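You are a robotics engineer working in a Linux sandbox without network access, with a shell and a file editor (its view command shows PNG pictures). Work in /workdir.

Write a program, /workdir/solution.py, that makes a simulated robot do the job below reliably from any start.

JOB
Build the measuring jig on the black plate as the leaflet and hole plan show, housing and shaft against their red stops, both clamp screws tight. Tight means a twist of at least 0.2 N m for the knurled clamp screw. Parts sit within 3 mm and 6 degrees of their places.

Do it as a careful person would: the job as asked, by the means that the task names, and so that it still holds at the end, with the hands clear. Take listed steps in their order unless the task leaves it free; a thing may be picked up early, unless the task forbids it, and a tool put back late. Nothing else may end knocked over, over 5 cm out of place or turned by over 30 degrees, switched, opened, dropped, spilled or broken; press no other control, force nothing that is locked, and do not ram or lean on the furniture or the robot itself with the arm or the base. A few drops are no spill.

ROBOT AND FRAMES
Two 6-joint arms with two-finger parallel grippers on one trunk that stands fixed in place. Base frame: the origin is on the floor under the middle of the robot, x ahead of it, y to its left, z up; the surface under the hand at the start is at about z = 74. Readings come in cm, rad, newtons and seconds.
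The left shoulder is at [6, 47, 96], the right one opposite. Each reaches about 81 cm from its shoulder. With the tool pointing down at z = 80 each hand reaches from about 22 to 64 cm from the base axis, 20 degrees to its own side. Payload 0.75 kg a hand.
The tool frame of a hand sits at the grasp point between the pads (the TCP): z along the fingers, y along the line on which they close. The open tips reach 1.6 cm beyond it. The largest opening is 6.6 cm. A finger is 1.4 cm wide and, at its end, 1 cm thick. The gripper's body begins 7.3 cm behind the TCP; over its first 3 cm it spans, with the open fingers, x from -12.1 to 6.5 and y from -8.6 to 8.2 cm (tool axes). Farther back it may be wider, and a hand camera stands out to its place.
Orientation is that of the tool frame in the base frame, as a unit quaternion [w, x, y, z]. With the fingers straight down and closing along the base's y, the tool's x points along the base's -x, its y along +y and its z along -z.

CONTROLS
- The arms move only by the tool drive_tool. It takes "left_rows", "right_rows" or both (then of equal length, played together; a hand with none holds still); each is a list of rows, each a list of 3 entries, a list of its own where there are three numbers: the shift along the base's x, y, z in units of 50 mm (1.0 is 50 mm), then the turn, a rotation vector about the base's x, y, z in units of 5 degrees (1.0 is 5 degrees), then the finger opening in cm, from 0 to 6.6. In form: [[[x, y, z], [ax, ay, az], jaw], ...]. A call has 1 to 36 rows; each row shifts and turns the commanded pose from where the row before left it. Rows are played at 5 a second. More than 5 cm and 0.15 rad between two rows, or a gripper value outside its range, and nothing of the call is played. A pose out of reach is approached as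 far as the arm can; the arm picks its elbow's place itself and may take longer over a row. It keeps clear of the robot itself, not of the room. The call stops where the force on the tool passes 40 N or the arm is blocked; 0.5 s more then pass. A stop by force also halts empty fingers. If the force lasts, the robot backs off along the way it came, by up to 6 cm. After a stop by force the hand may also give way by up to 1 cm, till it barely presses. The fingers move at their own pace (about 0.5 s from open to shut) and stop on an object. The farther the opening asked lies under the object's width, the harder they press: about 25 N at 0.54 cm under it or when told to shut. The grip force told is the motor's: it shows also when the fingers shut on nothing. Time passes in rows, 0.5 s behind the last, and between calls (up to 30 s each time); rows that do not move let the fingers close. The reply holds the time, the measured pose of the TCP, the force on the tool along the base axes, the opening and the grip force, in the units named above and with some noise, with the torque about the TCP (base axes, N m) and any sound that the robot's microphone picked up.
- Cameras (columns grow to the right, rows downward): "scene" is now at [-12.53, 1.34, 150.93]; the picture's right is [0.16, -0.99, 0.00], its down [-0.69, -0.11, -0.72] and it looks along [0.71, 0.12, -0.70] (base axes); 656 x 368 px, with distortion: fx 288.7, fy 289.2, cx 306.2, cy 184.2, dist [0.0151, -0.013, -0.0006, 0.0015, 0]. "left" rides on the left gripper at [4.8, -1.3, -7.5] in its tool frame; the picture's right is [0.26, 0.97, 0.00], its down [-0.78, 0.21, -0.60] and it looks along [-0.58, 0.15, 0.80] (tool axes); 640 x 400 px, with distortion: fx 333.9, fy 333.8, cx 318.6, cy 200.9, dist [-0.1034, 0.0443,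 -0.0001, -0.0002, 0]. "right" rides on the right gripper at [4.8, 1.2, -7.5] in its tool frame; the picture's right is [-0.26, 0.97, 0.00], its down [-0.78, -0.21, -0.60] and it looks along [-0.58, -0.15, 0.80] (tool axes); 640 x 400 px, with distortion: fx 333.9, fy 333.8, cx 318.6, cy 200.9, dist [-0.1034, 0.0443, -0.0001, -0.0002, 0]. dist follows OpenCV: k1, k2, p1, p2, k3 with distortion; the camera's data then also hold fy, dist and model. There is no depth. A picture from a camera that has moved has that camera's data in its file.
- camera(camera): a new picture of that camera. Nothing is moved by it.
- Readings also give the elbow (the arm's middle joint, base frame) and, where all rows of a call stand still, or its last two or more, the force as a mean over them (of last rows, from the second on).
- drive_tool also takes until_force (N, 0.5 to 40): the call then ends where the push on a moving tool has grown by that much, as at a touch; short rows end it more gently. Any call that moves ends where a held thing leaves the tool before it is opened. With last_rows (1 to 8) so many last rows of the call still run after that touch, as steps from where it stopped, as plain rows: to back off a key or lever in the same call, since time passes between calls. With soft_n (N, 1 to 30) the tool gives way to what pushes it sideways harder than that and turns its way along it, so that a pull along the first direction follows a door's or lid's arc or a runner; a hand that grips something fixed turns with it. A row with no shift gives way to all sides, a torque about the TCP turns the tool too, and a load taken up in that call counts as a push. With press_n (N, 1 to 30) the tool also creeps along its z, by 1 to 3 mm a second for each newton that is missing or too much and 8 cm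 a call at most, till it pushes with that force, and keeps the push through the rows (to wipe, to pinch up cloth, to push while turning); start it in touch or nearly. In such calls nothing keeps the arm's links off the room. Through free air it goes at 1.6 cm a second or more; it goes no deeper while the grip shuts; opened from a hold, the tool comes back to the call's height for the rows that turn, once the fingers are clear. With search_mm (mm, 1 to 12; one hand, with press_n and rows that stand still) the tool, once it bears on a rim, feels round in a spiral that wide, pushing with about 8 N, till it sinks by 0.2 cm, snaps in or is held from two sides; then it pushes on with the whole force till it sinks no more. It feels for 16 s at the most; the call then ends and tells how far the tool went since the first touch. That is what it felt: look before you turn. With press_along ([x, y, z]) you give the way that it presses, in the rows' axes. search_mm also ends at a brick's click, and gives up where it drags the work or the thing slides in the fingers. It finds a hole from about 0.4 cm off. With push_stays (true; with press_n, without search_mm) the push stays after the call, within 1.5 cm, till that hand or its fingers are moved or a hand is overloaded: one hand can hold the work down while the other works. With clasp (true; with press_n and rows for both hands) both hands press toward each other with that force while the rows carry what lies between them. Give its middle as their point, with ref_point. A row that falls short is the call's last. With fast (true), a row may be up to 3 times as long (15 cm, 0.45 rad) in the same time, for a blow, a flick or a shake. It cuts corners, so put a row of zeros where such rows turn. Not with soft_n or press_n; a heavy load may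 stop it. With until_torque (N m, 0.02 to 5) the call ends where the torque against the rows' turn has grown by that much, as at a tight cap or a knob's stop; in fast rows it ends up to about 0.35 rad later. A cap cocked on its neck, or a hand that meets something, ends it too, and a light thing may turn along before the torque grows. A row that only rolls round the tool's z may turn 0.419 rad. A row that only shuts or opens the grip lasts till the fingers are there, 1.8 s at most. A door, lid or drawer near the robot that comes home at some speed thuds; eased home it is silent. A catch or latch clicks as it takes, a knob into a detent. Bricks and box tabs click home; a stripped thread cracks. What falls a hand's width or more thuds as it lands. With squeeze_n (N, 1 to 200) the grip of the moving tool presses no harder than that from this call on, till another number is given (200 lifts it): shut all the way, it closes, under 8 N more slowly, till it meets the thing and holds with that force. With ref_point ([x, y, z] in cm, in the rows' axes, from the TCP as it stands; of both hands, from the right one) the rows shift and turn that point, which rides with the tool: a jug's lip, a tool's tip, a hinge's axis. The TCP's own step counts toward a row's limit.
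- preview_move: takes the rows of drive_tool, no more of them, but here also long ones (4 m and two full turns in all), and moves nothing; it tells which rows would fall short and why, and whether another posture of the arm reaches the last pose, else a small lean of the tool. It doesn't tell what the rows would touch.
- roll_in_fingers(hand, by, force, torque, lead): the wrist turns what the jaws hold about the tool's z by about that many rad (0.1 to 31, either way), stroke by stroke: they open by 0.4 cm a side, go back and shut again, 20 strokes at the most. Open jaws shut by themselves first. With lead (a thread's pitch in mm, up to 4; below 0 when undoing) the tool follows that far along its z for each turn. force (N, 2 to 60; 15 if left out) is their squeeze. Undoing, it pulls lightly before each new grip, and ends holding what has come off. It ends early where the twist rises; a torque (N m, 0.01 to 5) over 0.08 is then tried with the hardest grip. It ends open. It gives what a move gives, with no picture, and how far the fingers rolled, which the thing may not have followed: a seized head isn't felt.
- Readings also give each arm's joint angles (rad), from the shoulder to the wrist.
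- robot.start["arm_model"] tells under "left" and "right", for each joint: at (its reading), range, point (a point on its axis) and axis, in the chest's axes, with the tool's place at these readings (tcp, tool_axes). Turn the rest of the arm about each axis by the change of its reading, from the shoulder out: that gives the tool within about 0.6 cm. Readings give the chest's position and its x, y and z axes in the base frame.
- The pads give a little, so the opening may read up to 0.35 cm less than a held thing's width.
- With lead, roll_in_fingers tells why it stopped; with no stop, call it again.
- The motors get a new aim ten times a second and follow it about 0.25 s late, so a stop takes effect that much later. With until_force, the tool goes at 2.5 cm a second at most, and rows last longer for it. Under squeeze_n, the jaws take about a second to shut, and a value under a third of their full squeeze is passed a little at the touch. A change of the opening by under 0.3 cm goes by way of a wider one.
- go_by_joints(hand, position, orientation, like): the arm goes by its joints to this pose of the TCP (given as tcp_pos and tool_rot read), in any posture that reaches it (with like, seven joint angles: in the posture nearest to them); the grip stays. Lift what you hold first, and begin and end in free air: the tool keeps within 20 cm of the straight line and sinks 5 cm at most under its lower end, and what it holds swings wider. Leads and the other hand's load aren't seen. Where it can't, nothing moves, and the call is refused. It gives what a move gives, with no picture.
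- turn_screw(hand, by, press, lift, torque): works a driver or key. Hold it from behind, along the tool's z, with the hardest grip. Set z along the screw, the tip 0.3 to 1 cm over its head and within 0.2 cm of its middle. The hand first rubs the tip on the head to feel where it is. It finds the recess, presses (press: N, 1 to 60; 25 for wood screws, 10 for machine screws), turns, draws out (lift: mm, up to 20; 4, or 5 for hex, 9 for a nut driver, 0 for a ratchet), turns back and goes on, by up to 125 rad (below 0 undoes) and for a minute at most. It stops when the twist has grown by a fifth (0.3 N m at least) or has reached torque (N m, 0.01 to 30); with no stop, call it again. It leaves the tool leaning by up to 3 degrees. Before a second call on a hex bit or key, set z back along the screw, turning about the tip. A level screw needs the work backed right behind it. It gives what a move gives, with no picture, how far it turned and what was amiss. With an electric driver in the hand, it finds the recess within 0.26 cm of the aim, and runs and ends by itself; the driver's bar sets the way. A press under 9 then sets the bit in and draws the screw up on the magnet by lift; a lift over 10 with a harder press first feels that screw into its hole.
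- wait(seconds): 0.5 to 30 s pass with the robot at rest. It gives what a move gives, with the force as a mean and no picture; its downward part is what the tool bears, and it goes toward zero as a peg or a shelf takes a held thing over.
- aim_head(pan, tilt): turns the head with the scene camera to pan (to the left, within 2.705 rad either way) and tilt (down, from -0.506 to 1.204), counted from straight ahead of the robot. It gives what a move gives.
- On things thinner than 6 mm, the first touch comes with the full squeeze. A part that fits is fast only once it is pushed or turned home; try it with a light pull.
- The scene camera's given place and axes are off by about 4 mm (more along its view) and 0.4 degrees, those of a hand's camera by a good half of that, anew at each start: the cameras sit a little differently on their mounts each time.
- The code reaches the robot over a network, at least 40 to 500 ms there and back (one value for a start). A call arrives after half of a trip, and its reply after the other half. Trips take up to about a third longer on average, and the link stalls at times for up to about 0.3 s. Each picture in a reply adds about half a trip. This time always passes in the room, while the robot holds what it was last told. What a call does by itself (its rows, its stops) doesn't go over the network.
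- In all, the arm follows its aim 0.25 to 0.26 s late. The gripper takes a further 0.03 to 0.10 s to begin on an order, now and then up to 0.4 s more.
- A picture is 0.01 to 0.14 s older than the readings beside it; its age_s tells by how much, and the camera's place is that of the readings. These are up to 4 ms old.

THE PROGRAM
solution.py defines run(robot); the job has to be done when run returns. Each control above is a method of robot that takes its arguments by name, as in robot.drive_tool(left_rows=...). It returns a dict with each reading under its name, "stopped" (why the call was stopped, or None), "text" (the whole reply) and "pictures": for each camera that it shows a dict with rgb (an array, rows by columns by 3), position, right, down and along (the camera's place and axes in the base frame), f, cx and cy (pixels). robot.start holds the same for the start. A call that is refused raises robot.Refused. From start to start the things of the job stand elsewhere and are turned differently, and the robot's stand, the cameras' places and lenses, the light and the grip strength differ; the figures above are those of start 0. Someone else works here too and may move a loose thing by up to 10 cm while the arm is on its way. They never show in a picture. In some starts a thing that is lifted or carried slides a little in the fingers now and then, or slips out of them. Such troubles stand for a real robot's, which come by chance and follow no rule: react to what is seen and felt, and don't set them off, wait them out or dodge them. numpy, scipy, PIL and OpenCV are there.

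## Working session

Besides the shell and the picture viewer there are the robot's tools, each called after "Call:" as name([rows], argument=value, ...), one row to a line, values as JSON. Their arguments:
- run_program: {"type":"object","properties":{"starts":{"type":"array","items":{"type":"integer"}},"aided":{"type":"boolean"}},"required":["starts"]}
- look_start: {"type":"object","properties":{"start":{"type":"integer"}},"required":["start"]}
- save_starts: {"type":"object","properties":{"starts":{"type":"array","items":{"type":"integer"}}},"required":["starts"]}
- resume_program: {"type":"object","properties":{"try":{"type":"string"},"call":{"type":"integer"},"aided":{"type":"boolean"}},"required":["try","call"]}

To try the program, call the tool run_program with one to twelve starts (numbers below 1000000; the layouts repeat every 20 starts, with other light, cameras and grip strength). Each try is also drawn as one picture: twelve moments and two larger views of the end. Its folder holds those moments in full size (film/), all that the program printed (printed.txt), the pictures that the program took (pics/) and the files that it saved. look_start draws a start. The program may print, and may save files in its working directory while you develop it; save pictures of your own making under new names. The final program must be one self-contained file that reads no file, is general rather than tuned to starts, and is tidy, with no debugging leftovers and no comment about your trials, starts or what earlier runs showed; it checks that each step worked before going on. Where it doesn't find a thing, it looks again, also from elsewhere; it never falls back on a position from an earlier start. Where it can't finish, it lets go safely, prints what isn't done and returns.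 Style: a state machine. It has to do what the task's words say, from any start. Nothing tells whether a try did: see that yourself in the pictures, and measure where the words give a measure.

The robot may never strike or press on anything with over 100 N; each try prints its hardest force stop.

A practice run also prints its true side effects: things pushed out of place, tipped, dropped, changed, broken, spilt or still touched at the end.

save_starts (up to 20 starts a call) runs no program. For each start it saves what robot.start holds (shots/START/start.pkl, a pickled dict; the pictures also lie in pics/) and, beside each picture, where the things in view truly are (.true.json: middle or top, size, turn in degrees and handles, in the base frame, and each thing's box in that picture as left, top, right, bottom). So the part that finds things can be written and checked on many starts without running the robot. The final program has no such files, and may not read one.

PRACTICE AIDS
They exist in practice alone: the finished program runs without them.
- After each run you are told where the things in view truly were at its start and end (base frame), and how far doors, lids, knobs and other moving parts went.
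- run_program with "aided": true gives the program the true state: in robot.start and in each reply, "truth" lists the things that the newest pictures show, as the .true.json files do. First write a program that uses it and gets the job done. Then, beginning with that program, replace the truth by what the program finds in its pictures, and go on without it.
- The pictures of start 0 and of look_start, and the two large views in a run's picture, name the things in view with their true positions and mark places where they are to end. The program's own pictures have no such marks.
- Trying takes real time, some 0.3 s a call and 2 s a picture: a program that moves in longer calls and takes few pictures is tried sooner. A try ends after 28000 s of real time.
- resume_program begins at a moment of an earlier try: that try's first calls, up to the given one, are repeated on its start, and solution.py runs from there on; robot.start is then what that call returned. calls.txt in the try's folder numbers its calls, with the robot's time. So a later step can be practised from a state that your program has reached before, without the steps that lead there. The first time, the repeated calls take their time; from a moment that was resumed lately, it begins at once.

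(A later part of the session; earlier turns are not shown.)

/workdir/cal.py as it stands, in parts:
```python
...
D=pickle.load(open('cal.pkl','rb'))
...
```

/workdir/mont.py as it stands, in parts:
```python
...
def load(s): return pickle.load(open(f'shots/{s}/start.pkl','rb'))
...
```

```bash
cd /workdir
cat > solution.py <<'E'
import numpy as np, pickle, time
from scipy.spatial.transform import Rotation as Rot
def q2R(q): return Rot.from_quat([q[1],q[2],q[3],q[0]]).as_matrix()
def rv2R(v): return Rot.from_rotvec(v).as_matrix()
def R2rv(R): return Rot.from_matrix(R).as_rotvec()
IDX=[0,1,3,4,5,6]
class Arm:
    def __init__(s,start,h):
        m=start['arm_model'][h]; c=np.array(start['chest position'])
        s.at=np.array(m['at'])[IDX]; s.pt=np.array(m['point'])[IDX]+c
        s.ax=np.array(m['axis'])[IDX]; s.ax/=np.linalg.norm(s.ax,axis=1)[:,None]
        s.p0=np.array(m['tcp'])+c; s.R0=Rot.from_matrix(np.array(m['tool_axes']).T).as_matrix()
    def fk(s,q,jac=False):
        R=np.eye(3); t=np.zeros(3); A=[];P=[]
        for i in range(6):
            A.append(R@s.ax[i]); P.append(R@s.pt[i]+t)
            Ri=rv2R(s.ax[i]*(q[i]-s.at[i])); t=t+R@(s.pt[i]-Ri@s.pt[i]); R=R@Ri
        p=R@s.p0+t; Rt=R@s.R0
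        if not jac: return p,Rt
        A=np.array(A);P=np.array(P)
        return p,Rt,np.vstack([np.cross(A,p-P).T,A.T]),P
    def ik(s,p,R,q):
        q=np.array(q,float)
        for _ in range(40):
            pp,RR,J,_=s.fk(q,True); e=np.r_[p-pp,R2rv(R@RR.T)]
            d=np.linalg.solve(J,e); q+=d*min(1,0.3/max(1e-9,abs(d).max()))
            if abs(d).max()<1e-7: return q
DOWN=np.diag([-1.,1,-1])
Rx=lambda a: Rot.from_euler('x',a,degrees=True).as_matrix()
Ry=lambda a: Rot.from_euler('y',a,degrees=True).as_matrix()
Rz=lambda a: Rot.from_euler('z',a,degrees=True).as_matrix()
SH={'left':np.array([6,47,96.]),'right':np.array([6,-47,96.])}
def run(robot):
    T0=time.time(); rng=np.random.default_rng(1)
    S={'r':robot.start}; LOG=[]
    H=('left','right'); A={h:Arm(robot.start,h) for h in H}
    cmd={h:[np.array(robot.start[h+'_tcp_pos']),q2R(robot.start[h+'_tool_rot'])] for h in H}
    def log(kind,h,r,**k):
        LOG.append(dict(kind=kind,h=h,r={a:b for a,b in r.items() if a not in('truth',)},cmd={a:(b[0].copy(),b[1].copy()) for a,b in cmd.items()},wall=time.time()-T0,**k))
    log('start',None,robot.start,truth=robot.start['truth'])
    def moves(T,jaw=6.6,still=0,step=3,**kw):
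        n=1;D={}
        for h,(p,R) in T.items():
            D[h]=d,rv=np.array(p)-cmd[h][0],R2rv(R@cmd[h][1].T)
            n=int(max(n,np.ceil(np.linalg.norm(d)/step),np.ceil(np.linalg.norm(rv)/0.12)))
        r=robot.drive_tool(**{h+'_rows':[[(d/n/5).tolist(),(np.degrees(rv)/n/5).tolist(),jaw]]*n+[[[0,0,0],[0,0,0],jaw]]*still for h,(d,rv) in D.items()},**kw); S['r']=r
        for h,(p,R) in T.items(): cmd[h]=[np.array(p,float),R]
        log('move',list(T),r,kw=kw)
        for k in r:
            if 'reach' in k: print(k,r[k])
        if r['stopped']: print(r['stopped'])
    def move(h,p,R,**k): moves({h:(p,R)},**k)
    def wait(t):
        r=robot.wait(seconds=t); S['r']=r; log('wait',H,r)
    def pic(h,tag=''):
        r=robot.camera(camera=h); log('pic',h,r,tag=tag,state={a:b for a,b in S['r'].items() if a not in('text','truth')})
    def ok(h,p,R): return np.linalg.norm(p-20*R[:,2]-SH[h])<58.3
    def az(h,p): d=np.array(p)-SH[h]; return np.degrees(np.arctan2(d[1],d[0]))
    tr=robot.start['truth']
    pin=[t for t in tr if 'stop' in t['name']][0]['centre']
    hs=[t for t in tr if 'housing' in t['name']][0]['centre']
    c=np.array([pin[0]+8.4,pin[1]-30,0])
    mode={40.8:'grip',33.8:'parts',38.2:'parts',38.4:'parts',36.3:'fric',43.7:'fric',33.9:'parts'}[hs[0]]
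    move('right',[35,-35,98],DOWN)
    if mode=='fric':
        for base in ({'left':([40,25,88],DOWN),'right':([40,-25,88],DOWN)},{'left':([50,10,88],Rz(-40)@Ry(-25)@DOWN),'right':([50,-12,88],Rz(40)@Ry(-15)@DOWN)},{'left':([32,42,88],Rz(40)@Ry(15)@DOWN),'right':([32,-42,88],Rz(-60)@Ry(15)@DOWN)}):
            moves(base); wait(1)
            q0={h:A[h].ik(*cmd[h],np.array(S['r'][h+'_joint angles'])[IDX]) for h in H}
            dq=np.zeros(6); sc=np.array([.012,.03,.04,.03,.03,.03])
            for i in range(60):
                dq=np.clip(dq+rng.normal(size=6)*sc*(1 if i%3==0 else .25),-2*sc,2*sc)
                moves({h:A[h].fk(q0[h]+dq) for h in H},still=[0,0,3,0][i%4])
                if i%10==9: wait(1); wait(3)
        h='left'; move(h,[42,8,86],Rz(-45)@Ry(-10)@DOWN,jaw=0)
        move(h,[42,8,74],cmd[h][1],jaw=0,until_force=4,step=1); wait(1); wait(1)
        for i in range(4): move(h,cmd[h][0]+[0,0,.5],cmd[h][1],jaw=0)
        move(h,cmd[h][0],cmd[h][1],jaw=0,still=5,press_n=5); wait(1); wait(1)
        for i in range(4): move(h,cmd[h][0]+[0,0,.5],cmd[h][1],jaw=0)
    else:
      for h,sg in(('left',1),('right',-1)):
        for dx,dy,z,yaw,tilt in [(-9,6,90,0,-5),(-8,8,86,-50,0),(-7,8,88,-90,-10),(-4,2,88,-45,-25)]:
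            p=c+[dx,sg*dy,z]; R=Rz(sg*yaw)@Ry(tilt)@DOWN
            while not ok(h,p,R): p=p+(SH[h]-p)*[.02,.02,0]
            move(h,p,R,still=2); pic(h,'plate')
        move(h,[35,sg*30,98],DOWN)
    if mode=='grip':
        for j in (6.6,5,4,3,2.4,1.8,1.2,0):
            moves({h:([35,s*30,98],DOWN) for h,s in zip(H,(1,-1))},jaw=j,still=4); pic('left','jaw'); pic('right','jaw')
        for j in (6.6,1.8):
          for yaw in (0,45,90,-45,-90,-150):
            moves({'left':([38,9,96],Rz(yaw)@DOWN),'right':([40,-9,100],Rz(100)@Ry(-45)@DOWN)},jaw=j,still=2); pic('right','grip')
          move('left',[38,9,96],DOWN)
        moves({h:([35,s*30,98],DOWN) for h,s in zip(H,(1,-1))})
    if mode=='parts':
        seen=set()
        extra=[dict(name='x rack',centre=[c[0]+13,c[1]-29,76],tilt=0),dict(name='x cradle',centre=[c[0]+1,c[1]-39,75],tilt=0),dict(name='x plate',centre=[c[0]-4,c[1]+13,75],tilt=0)]
        for t in tr+extra:
            key=(t['name'],t['tilt']>45)
            if key in seen: continue
            if hs[0]!=33.8 and not(t['tilt']>45 or t['name'][:3] in('ste','bra','x r','yel')): continue
            seen.add(key); x=np.array(t['centre']); h='left' if x[1]>c[1]-5 else 'right'
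            for da,tilt,dist in [(0,-30,6),(-50,-10,6),(50,-10,6),(0,25,8)]:
                R=Rz(az(h,x)+da)@Ry(tilt)@DOWN
                look=R@[-.533,0,.833]; p=x-look*dist; p[2]=max(p[2],82.5)
                if not ok(h,p,R): continue
                move(h,[cmd[h][0][0],cmd[h][0][1],max(cmd[h][0][2],87)],cmd[h][1]) if ok(h,np.r_[cmd[h][0][:2],87],cmd[h][1]) else None
                move(h,p+[0,0,2],R); move(h,p,R,still=2); pic(h,t)
            move(h,[35,30 if h=='left' else -30,92],DOWN)
    pickle.dump(LOG,open('log.pkl','wb'))
E
```

```text
(no output)
```

Call:
run_program(starts=[0,1,5,6,15,8], aided=true)

```text
start 0: the program ran to its end; ended at 104 s after 70 calls; force stops 0; side effects: none; picture: runs/005_start0/film.png
truly, at the start (base frame, cm): blue rest post middle [29.5, 18.0, 75.6], turned -150.0 degrees; blue rest post middle [34.1, 18.3, 75.6], turned 170.0 degrees; blue rest post middle [32.1, 22.2, 75.6], turned 133.0 degrees; red stop pin middle [37.6, 35.0, 77.7], turned -90.0 degrees; red stop pin middle [43.2, 29.6, 77.7], turned -82.0 degrees; red stop pin middle [48.8, 40.4, 77.7], turned -74.0 degrees; red stop pin middle [54.4, 35.0, 77.7], turned -66.0 degrees; green heel post middle [34.0, 3.1, 76.5], turned -118.0 degrees; green heel post middle [40.2, 22.7, 76.5], turned 110.0 degrees; steel vee block middle [55.0, 50.3, 76.1], turned 138.0 degrees; steel vee block middle [62.9, 25.6, 76.1], turned -178.0 degrees; white reference ball middle [31.1, 12.5, 77.3], turned -119.0 degrees; aluminium bearing housing middle [40.8, -23.1, 75.4], turned -153.0 degrees; brass shaft middle [49.9, -38.1, 75.2], turned -57.0 degrees; yellow clamp strap middle [33.0, -35.6, 74.5], turned -77.0 degrees; yellow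 clamp strap middle [52.5, -14.1, 74.5], turned 19.0 degrees
truly, at the end (base frame, cm): blue rest post middle [29.5, 18.0, 75.6], turned -150.0 degrees; blue rest post middle [34.1, 18.3, 75.6], turned 170.0 degrees; blue rest post middle [32.1, 22.2, 75.6], turned 133.0 degrees; red stop pin middle [37.6, 35.0, 77.7], turned -90.0 degrees; red stop pin middle [43.2, 29.6, 77.7], turned -82.0 degrees; red stop pin middle [48.8, 40.4, 77.7], turned -74.0 degrees; green heel post middle [34.0, 3.1, 76.5], turned -118.0 degrees; green heel post middle [40.2, 22.7, 76.5], turned 110.0 degrees; steel vee block middle [55.0, 50.3, 76.1], turned 138.0 degrees; steel vee block middle [62.9, 25.6, 76.1], turned -178.0 degrees; white reference ball middle [31.1, 12.5, 77.3], turned -119.0 degrees; aluminium bearing housing middle [40.8, -23.1, 75.4], turned -153.0 degrees; brass shaft middle [49.9, -38.1, 75.2], turned -57.0 degrees; yellow clamp strap middle [33.0, -35.6, 74.5], turned -77.0 degrees; yellow clamp strap middle [52.5, -14.1, 74.5], turned 19.0 degrees; knurled clamp screw middle [43.4, -13.4, 74.9], turned 137.0 degrees

start 1: the program ran to its end; ended at 272 s after 203 calls; force stops 0; side effects: none; picture: runs/005_start1/film.png
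truly, at the start (base frame, cm): blue rest post middle [60.6, 19.9, 75.6], turned 148.0 degrees; blue rest post middle [59.6, 26.8, 75.6], turned -171.0 degrees; blue rest post middle [31.5, 16.8, 75.6], turned -78.0 degrees; red stop pin middle [37.6, 35.0, 77.7], turned -90.0 degrees; red stop pin middle [43.2, 29.6, 77.7], turned -82.0 degrees; red stop pin middle [48.8, 40.4, 77.7], turned -74.0 degrees; red stop pin middle [54.4, 35.0, 77.7], turned -66.0 degrees; green heel post middle [28.6, 23.7, 76.5], turned -26.0 degrees; green heel post middle [34.8, 49.9, 76.5], turned 123.0 degrees; steel vee block middle [32.1, 13.0, 76.1], turned 17.0 degrees; steel vee block middle [58.4, 2.5, 75.4], turned -145.0 degrees; white reference ball middle [31.8, 39.7, 77.3], turned -37.0 degrees; aluminium bearing housing middle [33.8, -19.3, 75.4], turned -73.0 degrees; brass shaft middle [38.0, -34.5, 75.2], turned 119.0 degrees; yellow clamp strap middle [32.6, 5.9, 74.5], turned 140.0 degrees; yellow clamp strap middle [59.2, 7.9, 74.5], turned -117.0 degrees
truly, at the end (base frame, cm): blue rest post middle [60.6, 19.9, 75.6], turned 148.0 degrees; blue rest post middle [59.6, 26.8, 75.6], turned -171.0 degrees; blue rest post middle [31.5, 16.8, 75.6], turned -78.0 degrees; red stop pin middle [37.6, 35.0, 77.7], turned -90.0 degrees; red stop pin middle [43.2, 29.6, 77.7], turned -82.0 degrees; red stop pin middle [48.8, 40.4, 77.7], turned -74.0 degrees; red stop pin middle [54.4, 35.0, 77.7], turned -66.0 degrees; green heel post middle [28.6, 23.7, 76.5], turned -26.0 degrees; green heel post middle [34.8, 49.9, 76.5], turned 123.0 degrees; steel vee block middle [32.1, 13.0, 76.1], turned 17.0 degrees; steel vee block middle [58.4, 2.5, 75.4], turned -145.0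 degrees; white reference ball middle [31.8, 39.7, 77.3], turned -37.0 degrees; aluminium bearing housing middle [33.8, -19.3, 75.4], turned -73.0 degrees; brass shaft middle [38.0, -34.5, 75.2], turned 119.0 degrees; yellow clamp strap middle [32.6, 5.9, 74.5], turned 140.0 degrees; yellow clamp strap middle [59.2, 7.9, 74.5], turned -117.0 degrees
left hand out of reach, approached as far as the arm can row 1 (row 1: the arm can't take that pose from this posture; short by 0.8 cm and 0.0 rad)
right hand out of reach, approached as far as the arm can row 1 (row 1: the arm can't take that pose from this posture; short by 0.7 cm and 0.0 rad)

start 5: the program ran to its end; ended at 176 s after 117 calls; force stops 0; side effects: none; picture: runs/005_start5/film.png
truly, at the start (base frame, cm): blue rest post middle [28.2, 18.5, 74.9], turned -104.0 degrees; blue rest post middle [57.7, 49.2, 75.6], turned 118.0 degrees; blue rest post middle [52.6, 27.9, 75.6], turned 179.0 degrees; red stop pin middle [32.6, 40.0, 77.7], turned -90.0 degrees; red stop pin middle [38.2, 34.6, 77.7], turned -82.0 degrees; red stop pin middle [43.8, 45.4, 77.7], turned -74.0 degrees; red stop pin middle [49.4, 40.0, 77.7], turned -66.0 degrees; green heel post middle [24.9, 23.3, 74.8], turned 49.0 degrees; green heel post middle [54.7, 6.9, 76.5], turned -75.0 degrees; steel vee block middle [34.7, 51.3, 76.1], turned 66.0 degrees; steel vee block middle [23.5, 31.6, 76.1], turned 84.0 degrees; white reference ball middle [46.9, 49.4, 77.3], turned 98.0 degrees; aluminium bearing housing middle [38.2, -16.6, 75.4], turned 12.0 degrees; brass shaft middle [46.3, -34.4, 75.2], turned 163.0 degrees; yellow clamp strap middle [27.0, -33.6, 74.5], turned -12.0 degrees; yellow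 clamp strap middle [26.7, 5.2, 74.5], turned 18.0 degrees
truly, at the end (base frame, cm): blue rest post middle [28.2, 18.5, 74.9], turned -104.0 degrees; blue rest post middle [52.6, 27.9, 75.6], turned 179.0 degrees; red stop pin middle [32.6, 40.0, 77.7], turned -90.0 degrees; red stop pin middle [38.2, 34.6, 77.7], turned -82.0 degrees; red stop pin middle [43.8, 45.4, 77.7], turned -74.0 degrees; green heel post middle [24.9, 23.3, 74.8], turned 49.0 degrees; green heel post middle [54.7, 6.9, 76.5], turned -75.0 degrees; steel vee block middle [34.7, 51.3, 76.1], turned 66.0 degrees; steel vee block middle [23.5, 31.6, 76.1], turned 84.0 degrees; white reference ball middle [46.9, 49.4, 77.3], turned 98.0 degrees; aluminium bearing housing middle [38.2, -16.6, 75.4], turned 12.0 degrees; brass shaft middle [46.3, -34.4, 75.2], turned 163.0 degrees; yellow clamp strap middle [27.0, -33.6, 74.5], turned -12.0 degrees; yellow clamp strap middle [26.7, 5.2, 74.5], turned 18.0 degrees; knurled clamp screw middle [55.6, 1.0, 74.9], turned 47.0 degrees; knurled clamp screw middle [60.8, -17.1, 74.9], turned 147.0 degrees
left hand out of reach, approached as far as the arm can row 1 (row 1: the arm can't take that pose from this posture; short by 0.5 cm and 0.0 rad)
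right hand out of reach, approached as far as the arm can row 7 (row 7: the arm would meet the robot's body; short by 0.7 cm and 0.035 rad)
right hand out of reach, approached as far as the arm can row 1 (row 1: the arm would meet the robot's body; short by 1.7 cm and 0.0 rad)

start 6: the program ran to its end; ended at 121 s after 92 calls; force stops 0; side effects: none; picture: runs/005_start6/film.png
truly, at the start (base frame, cm): blue rest post middle [36.7, 11.0, 75.6], turned 32.0 degrees; blue rest post middle [39.2, 18.8, 75.6], turned -16.0 degrees; blue rest post middle [39.7, 41.5, 75.6], turned -60.0 degrees; red stop pin middle [42.6, 30.0, 77.7], turned -90.0 degrees; red stop pin middle [48.2, 24.6, 77.7], turned -82.0 degrees; red stop pin middle [53.8, 35.4, 77.7], turned -74.0 degrees; red stop pin middle [59.4, 30.0, 77.7], turned -66.0 degrees; green heel post middle [67.0, 33.5, 76.5], turned 44.0 degrees; green heel post middle [57.0, 12.0, 77.3], turned -119.0 degrees; steel vee block middle [35.0, 19.5, 76.1], turned -167.0 degrees; steel vee block middle [57.0, 43.0, 76.1], turned 126.0 degrees; white reference ball middle [54.4, 19.3, 74.9], turned 112.0 degrees; aluminium bearing housing middle [38.4, -26.3, 75.4], turned 143.0 degrees; brass shaft middle [50.3, -36.2, 75.5], turned -9.0 degrees; yellow clamp strap middle [57.9, -48.7, 74.5], turned 71.0 degrees; yellow clamp strap middle [64.8, -7.0, 74.5], turned 138.0 degrees
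truly, at the end (base frame, cm): blue rest post middle [36.7, 11.0, 75.6], turned 32.0 degrees; blue rest post middle [39.2, 18.8, 75.6], turned -16.0 degrees; blue rest post middle [39.7, 41.5, 75.6], turned -60.0 degrees; red stop pin middle [42.6, 30.0, 77.7], turned -90.0 degrees; red stop pin middle [48.2, 24.6, 77.7], turned -82.0 degrees; red stop pin middle [59.4, 30.0, 77.7], turned -66.0 degrees; green heel post middle [67.0, 33.5, 76.5], turned 44.0 degrees; green heel post middle [57.0, 12.0, 77.3], turned -119.0 degrees; steel vee block middle [35.0, 19.5, 76.1], turned -167.0 degrees; steel vee block middle [57.0, 43.0, 76.1], turned 126.0 degrees; white reference ball middle [54.4, 19.3, 74.9], turned 112.0 degrees; aluminium bearing housing middle [38.4, -26.3, 75.4], turned 143.0 degrees; brass shaft middle [50.3, -36.2, 75.5], turned -9.0 degrees; yellow clamp strap middle [57.9, -48.7, 74.5], turned 71.0 degrees; yellow clamp strap middle [64.8, -7.0, 74.5], turned 138.0 degrees; knurled clamp screw middle [53.8, -24.6, 74.9], turned 112.0 degrees

start 15: the program ran to its end; ended at 379 s after 238 calls; force stops 0; side effects: none; picture: runs/005_start15/film.png
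truly, at the start (base frame, cm): blue rest post middle [32.9, 24.9, 75.6], turned 112.0 degrees; blue rest post middle [27.7, 14.0, 75.6], turned -23.0 degrees; blue rest post middle [32.0, 2.6, 75.6], turned -1.0 degrees; red stop pin middle [37.6, 35.0, 77.7], turned -90.0 degrees; red stop pin middle [43.2, 29.6, 77.7], turned -82.0 degrees; red stop pin middle [48.8, 40.4, 77.7], turned -74.0 degrees; red stop pin middle [54.4, 35.0, 77.7], turned -66.0 degrees; green heel post middle [28.7, 17.8, 76.5], turned -77.0 degrees; green heel post middle [61.3, 32.9, 76.5], turned -118.0 degrees; steel vee block middle [31.2, 47.0, 76.1], turned -85.0 degrees; steel vee block middle [46.1, 49.3, 76.1], turned 103.0 degrees; white reference ball middle [29.9, 51.6, 77.3], turned -138.0 degrees; aluminium bearing housing middle [36.3, -20.4, 75.4], turned 32.0 degrees; brass shaft middle [47.4, -39.2, 75.2], turned -13.0 degrees; yellow clamp strap middle [48.3, -25.2, 74.5], turned -7.0 degrees; yellow clamp strap middle [64.0, -34.0, 74.5], turned 5.0 degrees
truly, at the end (base frame, cm): blue rest post middle [32.9, 24.9, 75.6], turned 112.0 degrees; blue rest post middle [27.7, 14.0, 75.6], turned -23.0 degrees; blue rest post middle [32.0, 2.6, 75.6], turned -1.0 degrees; red stop pin middle [37.6, 35.0, 77.7], turned -90.0 degrees; red stop pin middle [43.2, 29.6, 77.7], turned -82.0 degrees; red stop pin middle [48.8, 40.4, 77.7], turned -74.0 degrees; red stop pin middle [54.4, 35.0, 77.7], turned -66.0 degrees; green heel post middle [28.7, 17.8, 76.5], turned -77.0 degrees; green heel post middle [61.3, 32.9, 76.5], turned -118.0 degrees; steel vee block middle [31.2, 47.0, 76.1], turned -85.0 degrees; steel vee block middle [46.1, 49.3, 76.1], turned 103.0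 degrees; white reference ball middle [29.9, 51.6, 77.3], turned -138.0 degrees; aluminium bearing housing middle [36.3, -20.4, 75.4], turned 32.0 degrees; brass shaft middle [47.4, -39.2, 75.2], turned -13.0 degrees; yellow clamp strap middle [48.3, -25.2, 74.5], turned -7.0 degrees; yellow clamp strap middle [64.0, -34.0, 74.5], turned 5.0 degrees
stopped in row 3 (left hand): the force on the tool changed by as much as was asked; the commanded pose now lies on the row's line, as far along as the tool got

start 8: the program ran to its end; ended at 397 s after 238 calls; force stops 0; side effects: none; picture: runs/005_start8/film.png
truly, at the start (base frame, cm): blue rest post middle [62.7, 28.0, 75.6], turned 132.0 degrees; blue rest post middle [31.1, 43.7, 75.6], turned 9.0 degrees; blue rest post middle [29.7, 12.3, 75.6], turned 79.0 degrees; red stop pin middle [37.6, 35.0, 77.7], turned -90.0 degrees; red stop pin middle [43.2, 29.6, 77.7], turned -82.0 degrees; red stop pin middle [48.8, 40.4, 77.7], turned -74.0 degrees; red stop pin middle [54.4, 35.0, 77.7], turned -66.0 degrees; green heel post middle [58.2, 44.2, 76.5], turned -116.0 degrees; green heel post middle [30.9, 16.7, 76.5], turned -98.0 degrees; steel vee block middle [48.9, 20.7, 76.7], turned -151.0 degrees; steel vee block middle [58.0, 18.8, 76.1], turned 121.0 degrees; white reference ball middle [32.1, 28.9, 77.3], turned -94.0 degrees; aluminium bearing housing middle [43.7, -22.4, 75.4], turned 116.0 degrees; brass shaft middle [55.8, -33.4, 75.2], turned 40.0 degrees; yellow clamp strap middle [63.1, 13.4, 74.5], turned 94.0 degrees; yellow clamp strap middle [32.3, -10.1, 74.5], turned 139.0 degrees
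truly, at the end (base frame, cm): blue rest post middle [62.7, 28.0, 75.6], turned 132.0 degrees; blue rest post middle [31.1, 43.7, 75.6], turned 9.0 degrees; blue rest post middle [29.7, 12.3, 75.6], turned 79.0 degrees; red stop pin middle [37.6, 35.0, 77.7], turned -90.0 degrees; red stop pin middle [43.2, 29.6, 77.7], turned -82.0 degrees; red stop pin middle [48.8, 40.4, 77.7], turned -74.0 degrees; red stop pin middle [54.4, 35.0, 77.7], turned -66.0 degrees; green heel post middle [58.2, 44.2, 76.5], turned -116.0 degrees; green heel post middle [30.9, 16.7, 76.5], turned -98.0 degrees; steel vee block middle [48.9, 20.7, 76.7], turned -151.0 degrees; steel vee block middle [58.0, 18.8, 76.1], turned 121.0 degrees; white reference ball middle [32.1, 28.9, 77.3], turned -94.0 degrees; aluminium bearing housing middle [43.7, -22.4, 75.4], turned 116.0 degrees; brass shaft middle [55.8, -33.4, 75.2], turned 40.0 degrees; yellow clamp strap middle [63.1, 13.4, 74.5], turned 94.0 degrees; yellow clamp strap middle [32.3, -10.1, 74.5], turned 139.0 degrees
stopped in row 10 (left hand): the force on the tool changed by as much as was asked; the commanded pose now lies on the row's line, as far along as the tool got
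```

```bash
cd /workdir; cat > fr.py <<'E'
from kin import *
import cv2
def plot(series,name,W=330,Hh=240):
    rows=[]
    for rr in series:
        row=[]
        for title,x,y,col in rr:
            im=np.full((Hh,W,3),255,np.uint8)
            xs=(x-x.min())/(np.ptp(x)+1e-9)*(W-20)+10; ys=Hh-10-(y-y.min())/(np.ptp(y)+1e-9)*(Hh-45)
            for a,b,c in zip(xs,ys,col): cv2.circle(im,(int(a),int(b)),2,[(255,0,0),(0,0,255),(0,160,0),(0,0,0)][c],-1)
            cv2.putText(im,title,(2,12),0,.4,(0,0,0)); cv2.putText(im,'x %.1f..%.1f y %.2f..%.2f'%(x.min(),x.max(),y.min(),y.max()),(2,26),0,.4,(0,0,0))
            cv2.rectangle(im,(0,0),(W-1,Hh-1),(0,0,0)); row.append(im)
        rows.append(np.hstack(row))
    cv2.imwrite(name,np.vstack(rows))
S=[]
for s,h in ((15,'left'),(8,'right')):
    L=pickle.load(open(f'runs/005_start{s}/log.pkl','rb')); A=Arm(L[0]['r'],h)
    U=[];T=[];DQ=[];C=[];qp=None;k=-1
    for i,e in enumerate(L[2:]):
        if e['kind']=='move' and len(e['h'])==1: break
        r=e['r']; q=np.array(r[h+'_joint angles'])[IDX]; qc=A.ik(*e['cmd'][h],q); _,_,J,P=A.fk(q,True)
        tau=J[:3].T@np.array(r[h+'_ft_force'])/100+J[3:].T@np.array(r[h+'_moment'])
        if qp is not None and abs(q-qp).max()<0.15: U.append((qc-q)*1000);T.append(tau);DQ.append((q-qp)*1000);C.append(k%3 if e['kind']=='move' else 3)
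        else: k+=1
        qp=q
    U,T,DQ=map(np.array,(U,T,DQ))
    S.append([(f'{s}{h} j{j} tau vs u',U[:,j],T[:,j],C) for j in range(6)])
    S.append([(f'{s}{h} j{j} u vs dq',DQ[:,j],U[:,j],C) for j in range(6)])
    print([np.round(np.polyfit(U[:,j]/1000,T[:,j],1),2) for j in range(6)])
plot(S,'v/a.png')
for s in (15,8):
  L=pickle.load(open(f'runs/005_start{s}/log.pkl','rb'))
  for e in L[-15:]:
    r=e['r']; print(e['kind'],e.get('kw'),r['clock'],r['left_tcp_pos'],r['left_ft_force'],r['left_opening'],{k:v for k,v in r.items() if k not in L[0]['r'] and 'allow' not in k})
E
python3 fr.py
```

```text
[array([-23.52,   0.02]), array([-27.45,   0.43]), array([-179.85,   -2.26]), array([-3.28, -0.03]), array([-1.61,  0.16]), array([-0.36, -0.  ])]
[array([-5.52,  0.02]), array([-18.21,   0.57]), array([-157.9 ,   -0.86]), array([-1.84, -0.04]), array([12.59,  0.24]), array([-0.09, -0.  ])]
move {} 358.6 [41.44, 8.68, 86.02] [-6.6, 7.3, 0.5] 0.01 {}
move {'until_force': 4} 360.5 [41.48, 8.61, 84.6] [-3.6, 4.2, -2.4] 0.01 {'stopped in row 3 (left hand)': "the force on the tool changed by as much as was asked; the commanded pose now lies on the row's line, as far along as the tool got"}
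wait None 362.4 [41.43, 8.63, 84.68] [-0.9, 1.2, -1.7] 0.01 {'left_mean force': [-2.9, 3.36, -2.04], 'right_mean force': [-0.79, 0.24, -0.23]}
wait None 364.4 [41.44, 8.6, 84.72] [-0.5, 1.1, -1.4] 0.01 {'left_mean force': [-1.24, 1.6, -1.42], 'right_mean force': [-0.75, 0.34, -0.14]}
move {} 365.5 [41.35, 8.7, 84.8] [-3.0, 4.0, -3.1] 0.01 {}
move {} 366.6 [41.3, 8.73, 84.95] [-2.1, 2.9, -4.2] 0.01 {}
move {} 367.7 [41.3, 8.74, 85.15] [-2.0, 1.0, -4.9] 0.01 {}
move {} 368.8 [41.29, 8.75, 85.41] [-1.4, 0.0, -4.6] 0.01 {}
move {'press_n': 5} 370.9 [41.74, 8.25, 85.62] [-1.7, 1.1, 1.1] 0.01 {'left_mean force': [-1.83, 1.86, -1.93], 'right_mean force': [-0.66, 0.45, 0.24]}
wait None 372.8 [41.77, 8.22, 85.64] [-3.7, 4.1, 0.5] 0.01 {'left_mean force': [-3.74, 3.82, 0.42], 'right_mean force': [-0.3, 0.29, 0.11]}
wait None 374.7 [41.78, 8.2, 85.65] [-2.3, 3.0, 0.0] 0.01 {'left_mean force': [-3.22, 3.28, 0.24], 'right_mean force': [-0.38, 0.1, 0.14]}
move {} 375.9 [41.71, 8.27, 85.64] [-3.1, 3.7, -1.2] 0.01 {}
move {} 377.0 [41.63, 8.35, 85.73] [-4.0, 5.6, -2.9] 0.01 {}
move {} 378.2 [41.61, 8.37, 85.93] [-3.9, 3.2, -3.4] 0.01 {}
move {} 379.3 [41.57, 8.41, 86.06] [-2.5, 3.2, -3.9] 0.01 {}
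move {} 372.0 [41.77, 8.38, 86.18] [-6.5, 7.0, 0.3] 0.03 {}
move {'until_force': 4} 377.0 [41.9, 8.23, 77.7] [-2.7, 0.6, 3.1] 0.03 {'stopped in row 10 (left hand)': "the force on the tool changed by as much as was asked; the commanded pose now lies on the row's line, as far along as the tool got"}
wait None 379.0 [41.89, 8.23, 77.7] [-1.1, 0.3, 0.5] 0.03 {'left_mean force': [-0.9, 0.64, 1.13], 'right_mean force': [-1.07, 0.24, -0.14]}
wait None 381.0 [41.89, 8.23, 77.7] [-0.2, 0.7, -0.5] 0.03 {'left_mean force': [-0.26, 0.41, 0.5], 'right_mean force': [-1.0, 0.15, -0.16]}
move {} 382.2 [41.83, 8.29, 77.68] [-1.5, 1.4, -1.9] 0.03 {}
move {} 383.3 [41.72, 8.43, 77.68] [1.1, -1.2, -2.8] 0.03 {}
move {} 384.5 [41.55, 8.57, 77.71] [2.4, -2.8, -5.4] 0.03 {}
move {} 385.7 [41.5, 8.67, 78.04] [-0.1, 0.2, -4.6] 0.03 {}
move {'press_n': 5} 387.9 [42.09, 8.03, 78.47] [-6.3, 6.4, 2.8] 0.03 {'left_mean force': [-3.02, 3.17, -0.95], 'right_mean force': [-0.5, 0.15, 0.17]}
wait None 389.8 [42.12, 7.98, 78.48] [-4.8, 5.9, 3.2] 0.03 {'left_mean force': [-5.51, 5.9, 2.66], 'right_mean force': [-0.46, 0.19, -0.12]}
wait None 391.8 [42.14, 7.94, 78.49] [-4.1, 5.4, 3.0] 0.03 {'left_mean force': [-4.48, 4.68, 2.69], 'right_mean force': [-0.24, 0.04, 0.17]}
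move {} 393.0 [42.15, 7.93, 78.49] [-5.0, 4.5, -0.1] 0.03 {}
move {} 394.2 [42.01, 8.1, 78.47] [-3.8, 3.1, -1.2] 0.03 {}
move {} 395.4 [41.94, 8.14, 78.53] [-3.3, 3.3, -2.3] 0.03 {}
move {} 396.6 [41.87, 8.23, 78.62] [-1.0, 1.2, -4.2] 0.03 {}
```

View /workdir/v/a.png

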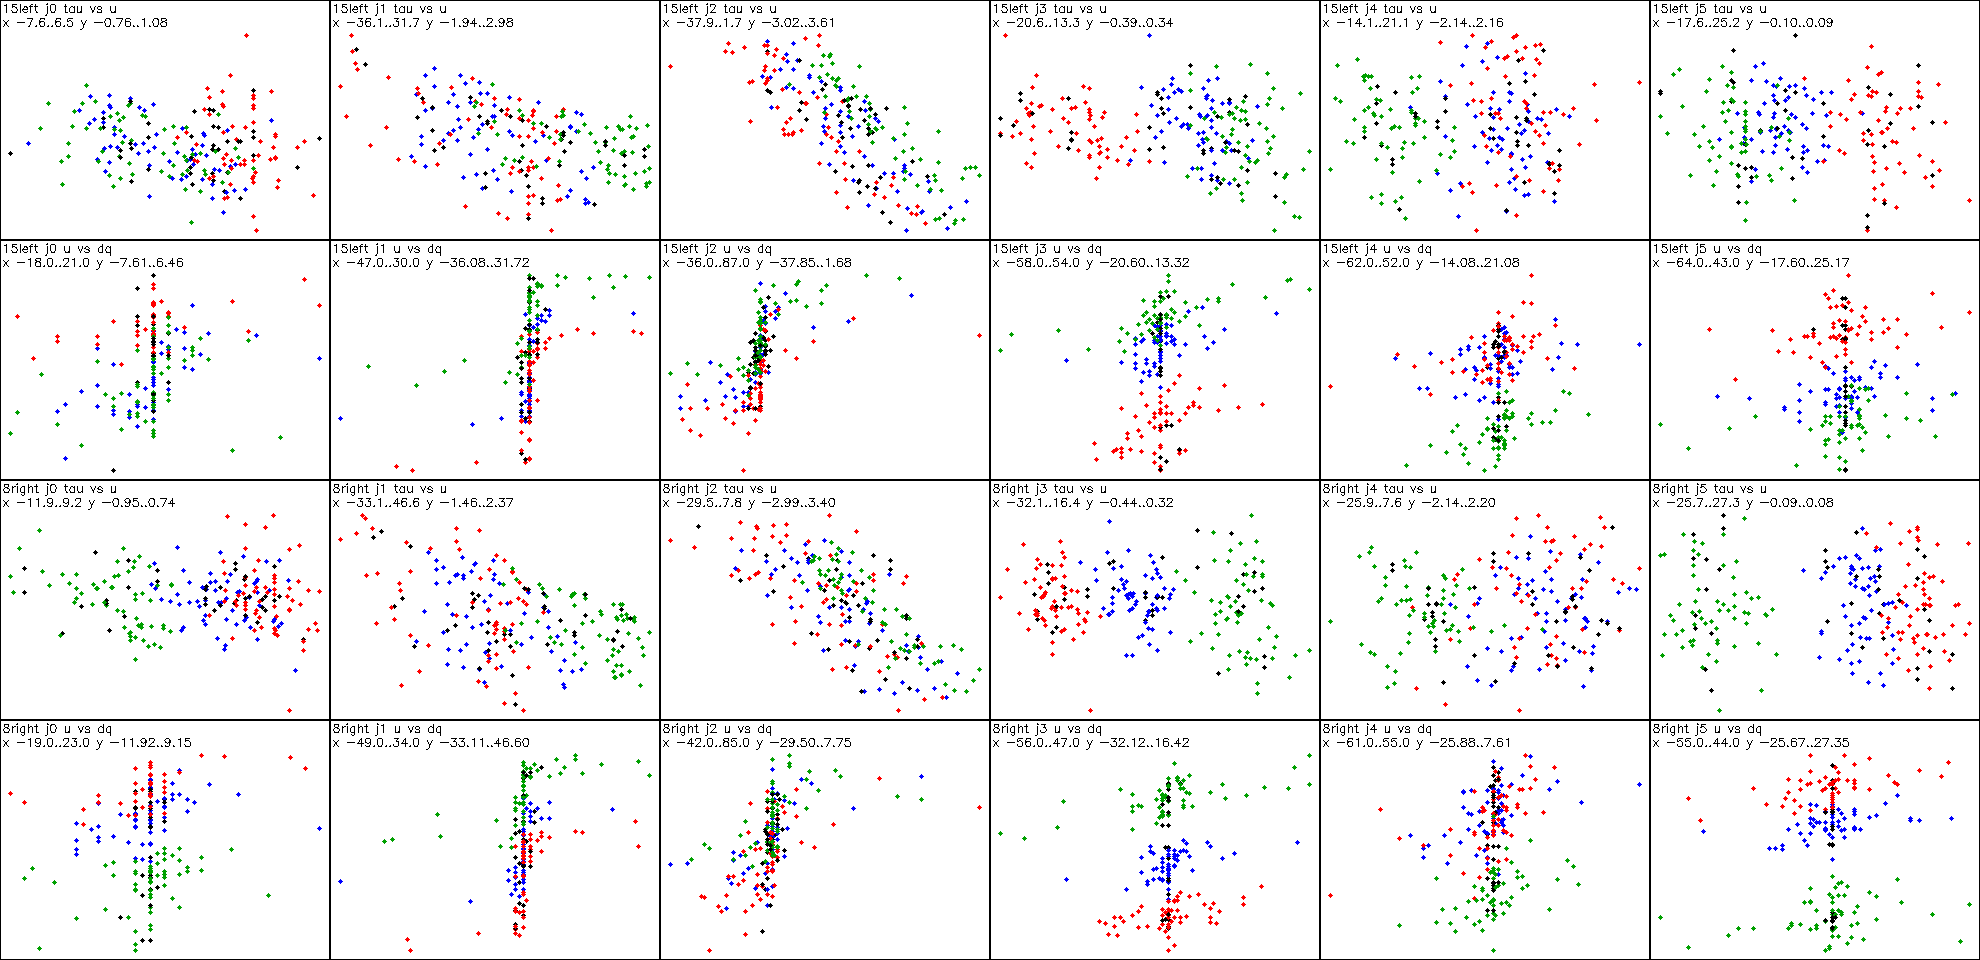

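```bash
cd /workdir; cat > fr2.py <<'E'
from kin import *
import cv2
ims=[]
for s,h in ((15,'left'),(8,'right')):
    L=pickle.load(open(f'runs/005_start{s}/log.pkl','rb')); A=Arm(L[0]['r'],h)
    Q=[];QC=[];W=[]
    for i,e in enumerate(L[2:]):
        if e['kind']=='move' and len(e['h'])==1: break
        r=e['r']; q=np.array(r[h+'_joint angles'])[IDX]; qc=A.ik(*e['cmd'][h],q)
        Q.append(q);QC.append(qc);W.append(e['kind']=='wait')
    Q=np.array(Q);QC=np.array(QC)
    k=1 if s==15 else 0
    sl=slice(74*k,74*k+74); q=Q[sl]*1000;qc=QC[sl]*1000;w=W[sl]
    col=[]
    for j in range(6):
        im=np.full((240,950,3),255,np.uint8); off=np.median(qc[:,j]-q[:,j]); a=qc[:,j]-off; lo,hi=min(a.min(),q[:,j].min()),max(a.max(),q[:,j].max())
        f=lambda v:np.c_[np.arange(len(v))*12.5+10,230-(v-lo)/(hi-lo)*210].astype(np.int32)
        cv2.polylines(im,[f(a)],False,(0,0,255),1); cv2.polylines(im,[f(q[:,j])],False,(255,0,0),1)
        for p,ww in zip(f(q[:,j]),w): cv2.circle(im,tuple(map(int,p)),2,(0,160,0) if ww else (255,0,0),-1)
        cv2.putText(im,f'{s} {h} j{j} range {hi-lo:.0f} off {off:.0f}',(2,12),0,.45,(0,0,0)); col.append(im)
    ims.append(np.vstack(col))
cv2.imwrite('v/a.png',np.hstack(ims))
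E
python3 fr2.py
```

```text
(no output)
```

View /workdir/v/a.png

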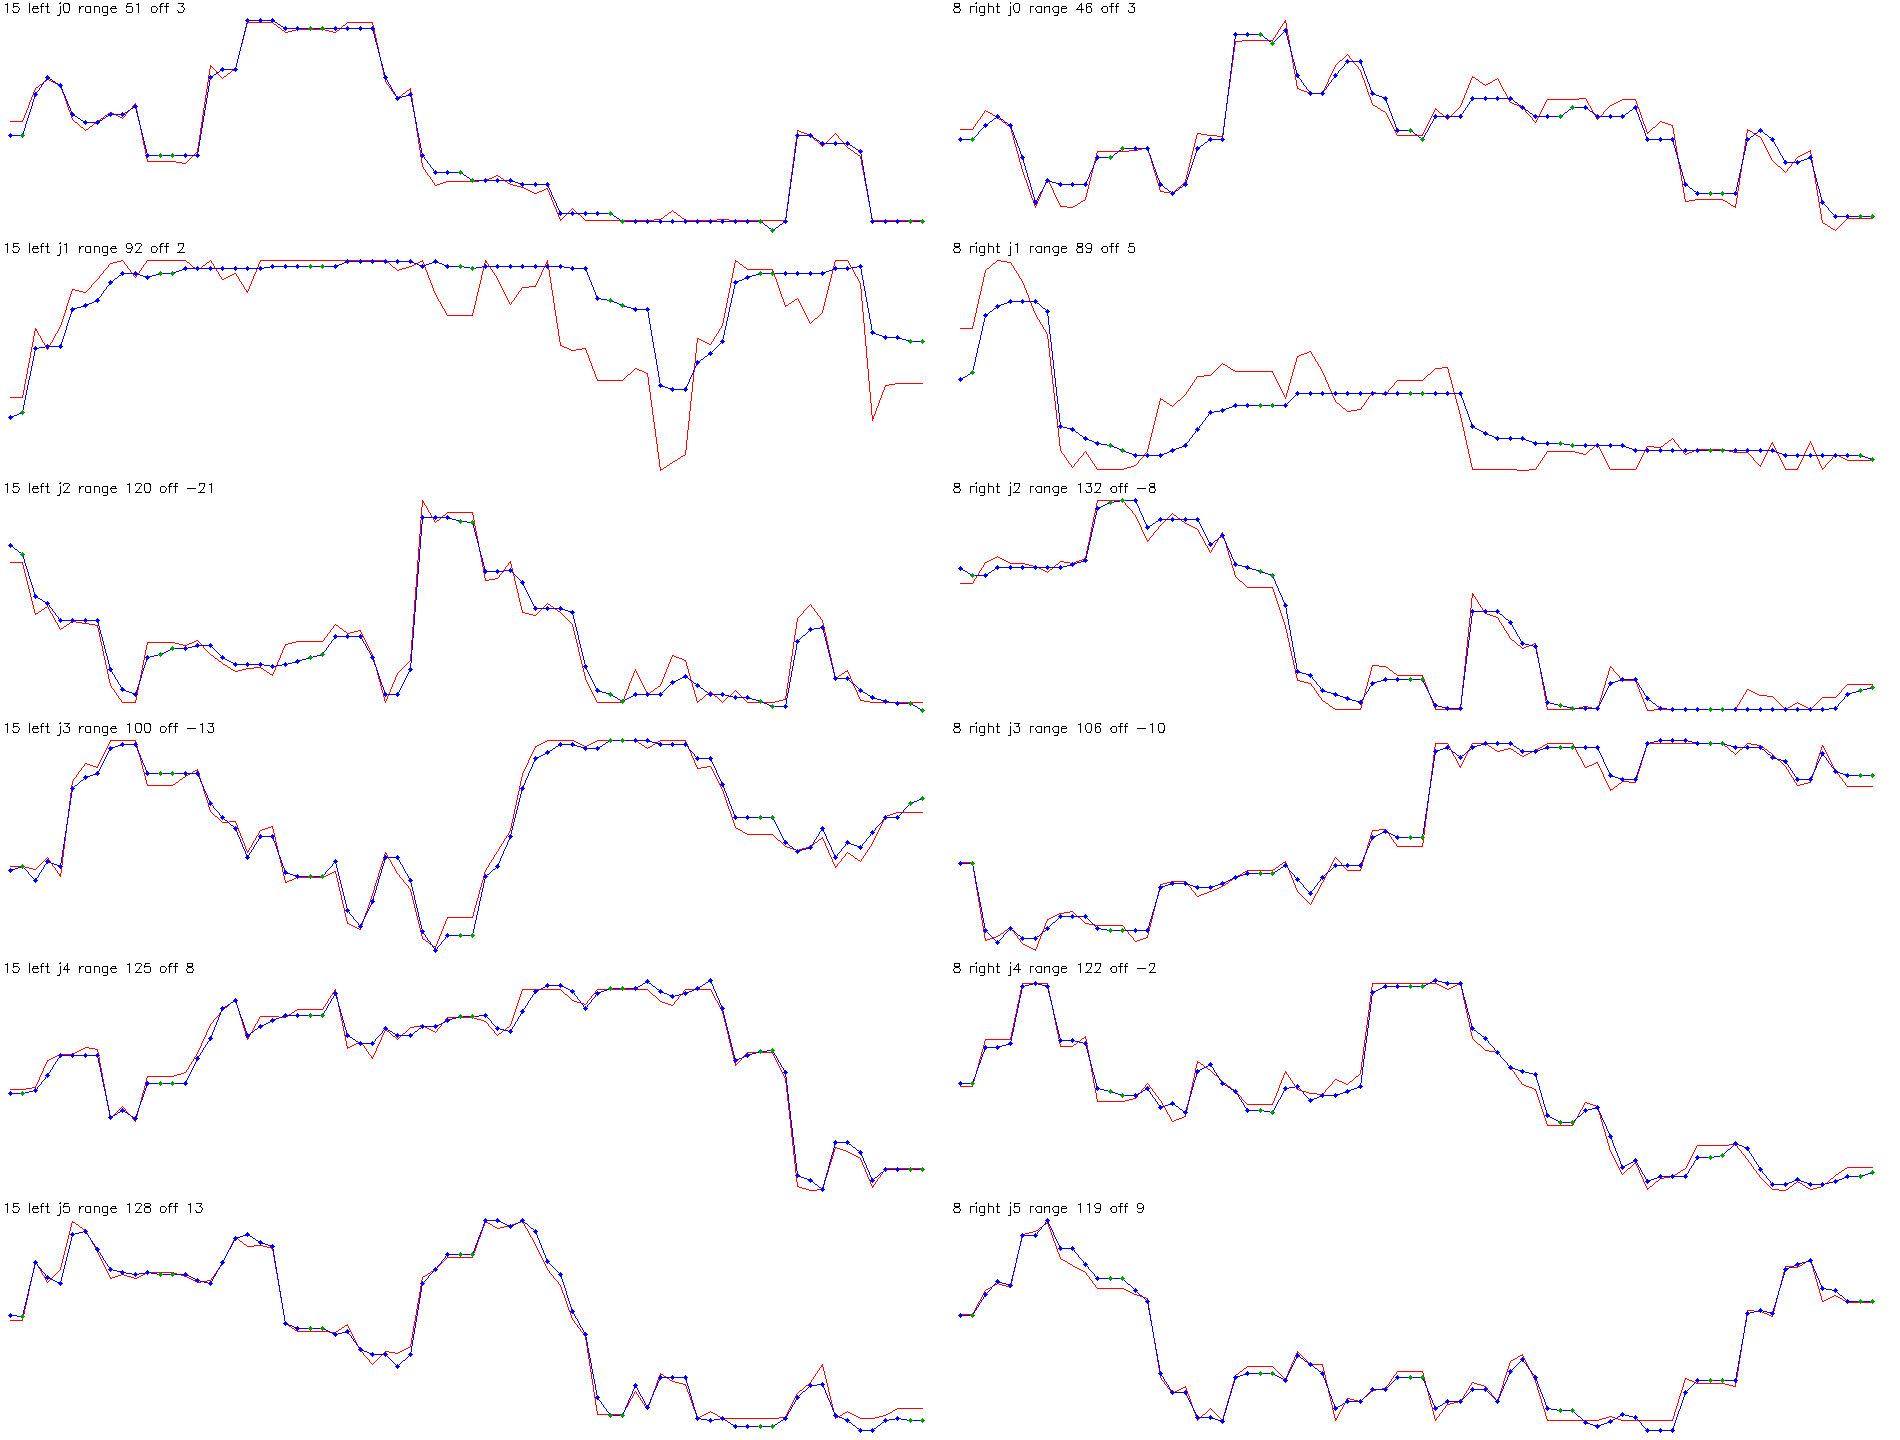

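```bash
cd /workdir; cat > show.py <<'E'
import cv2,numpy as np
def sheet(ims,cols,name='v/a.png',scale=1,labels=None):
    out=[]
    for i,im in enumerate(ims):
        im=cv2.resize(np.ascontiguousarray(im[...,::-1]),None,fx=scale,fy=scale,interpolation=cv2.INTER_CUBIC if scale>=1 else cv2.INTER_AREA)
        cv2.putText(im,str(labels[i] if labels else i),(3,14),0,.5,(0,255,255),1); out.append(im)
    while len(out)%cols: out.append(np.zeros_like(out[0]))
    cv2.imwrite(name,np.vstack([np.hstack(out[i:i+cols]) for i in range(0,len(out),cols)]))
E
python3 - <<'E'
from kin import *; from show import *
L=pickle.load(open('runs/005_start0/log.pkl','rb'))
P=[e['r']['pictures'][e['h']]['rgb'][::-1,::-1] for e in L if e['kind']=='pic' and e['tag']=='grip']
J=[e['r']['pictures'][e['h']]['rgb'][::-1,::-1] for e in L if e['kind']=='pic' and e['tag']=='jaw']
f=lambda a:(255*(a/255.)**.6).astype(np.uint8)
sheet([f(a) for a in [P[0],P[1],P[2],P[4],P[5],P[8],J[4],J[10],J[14]]],3)
E
```

```text
(no output)
```

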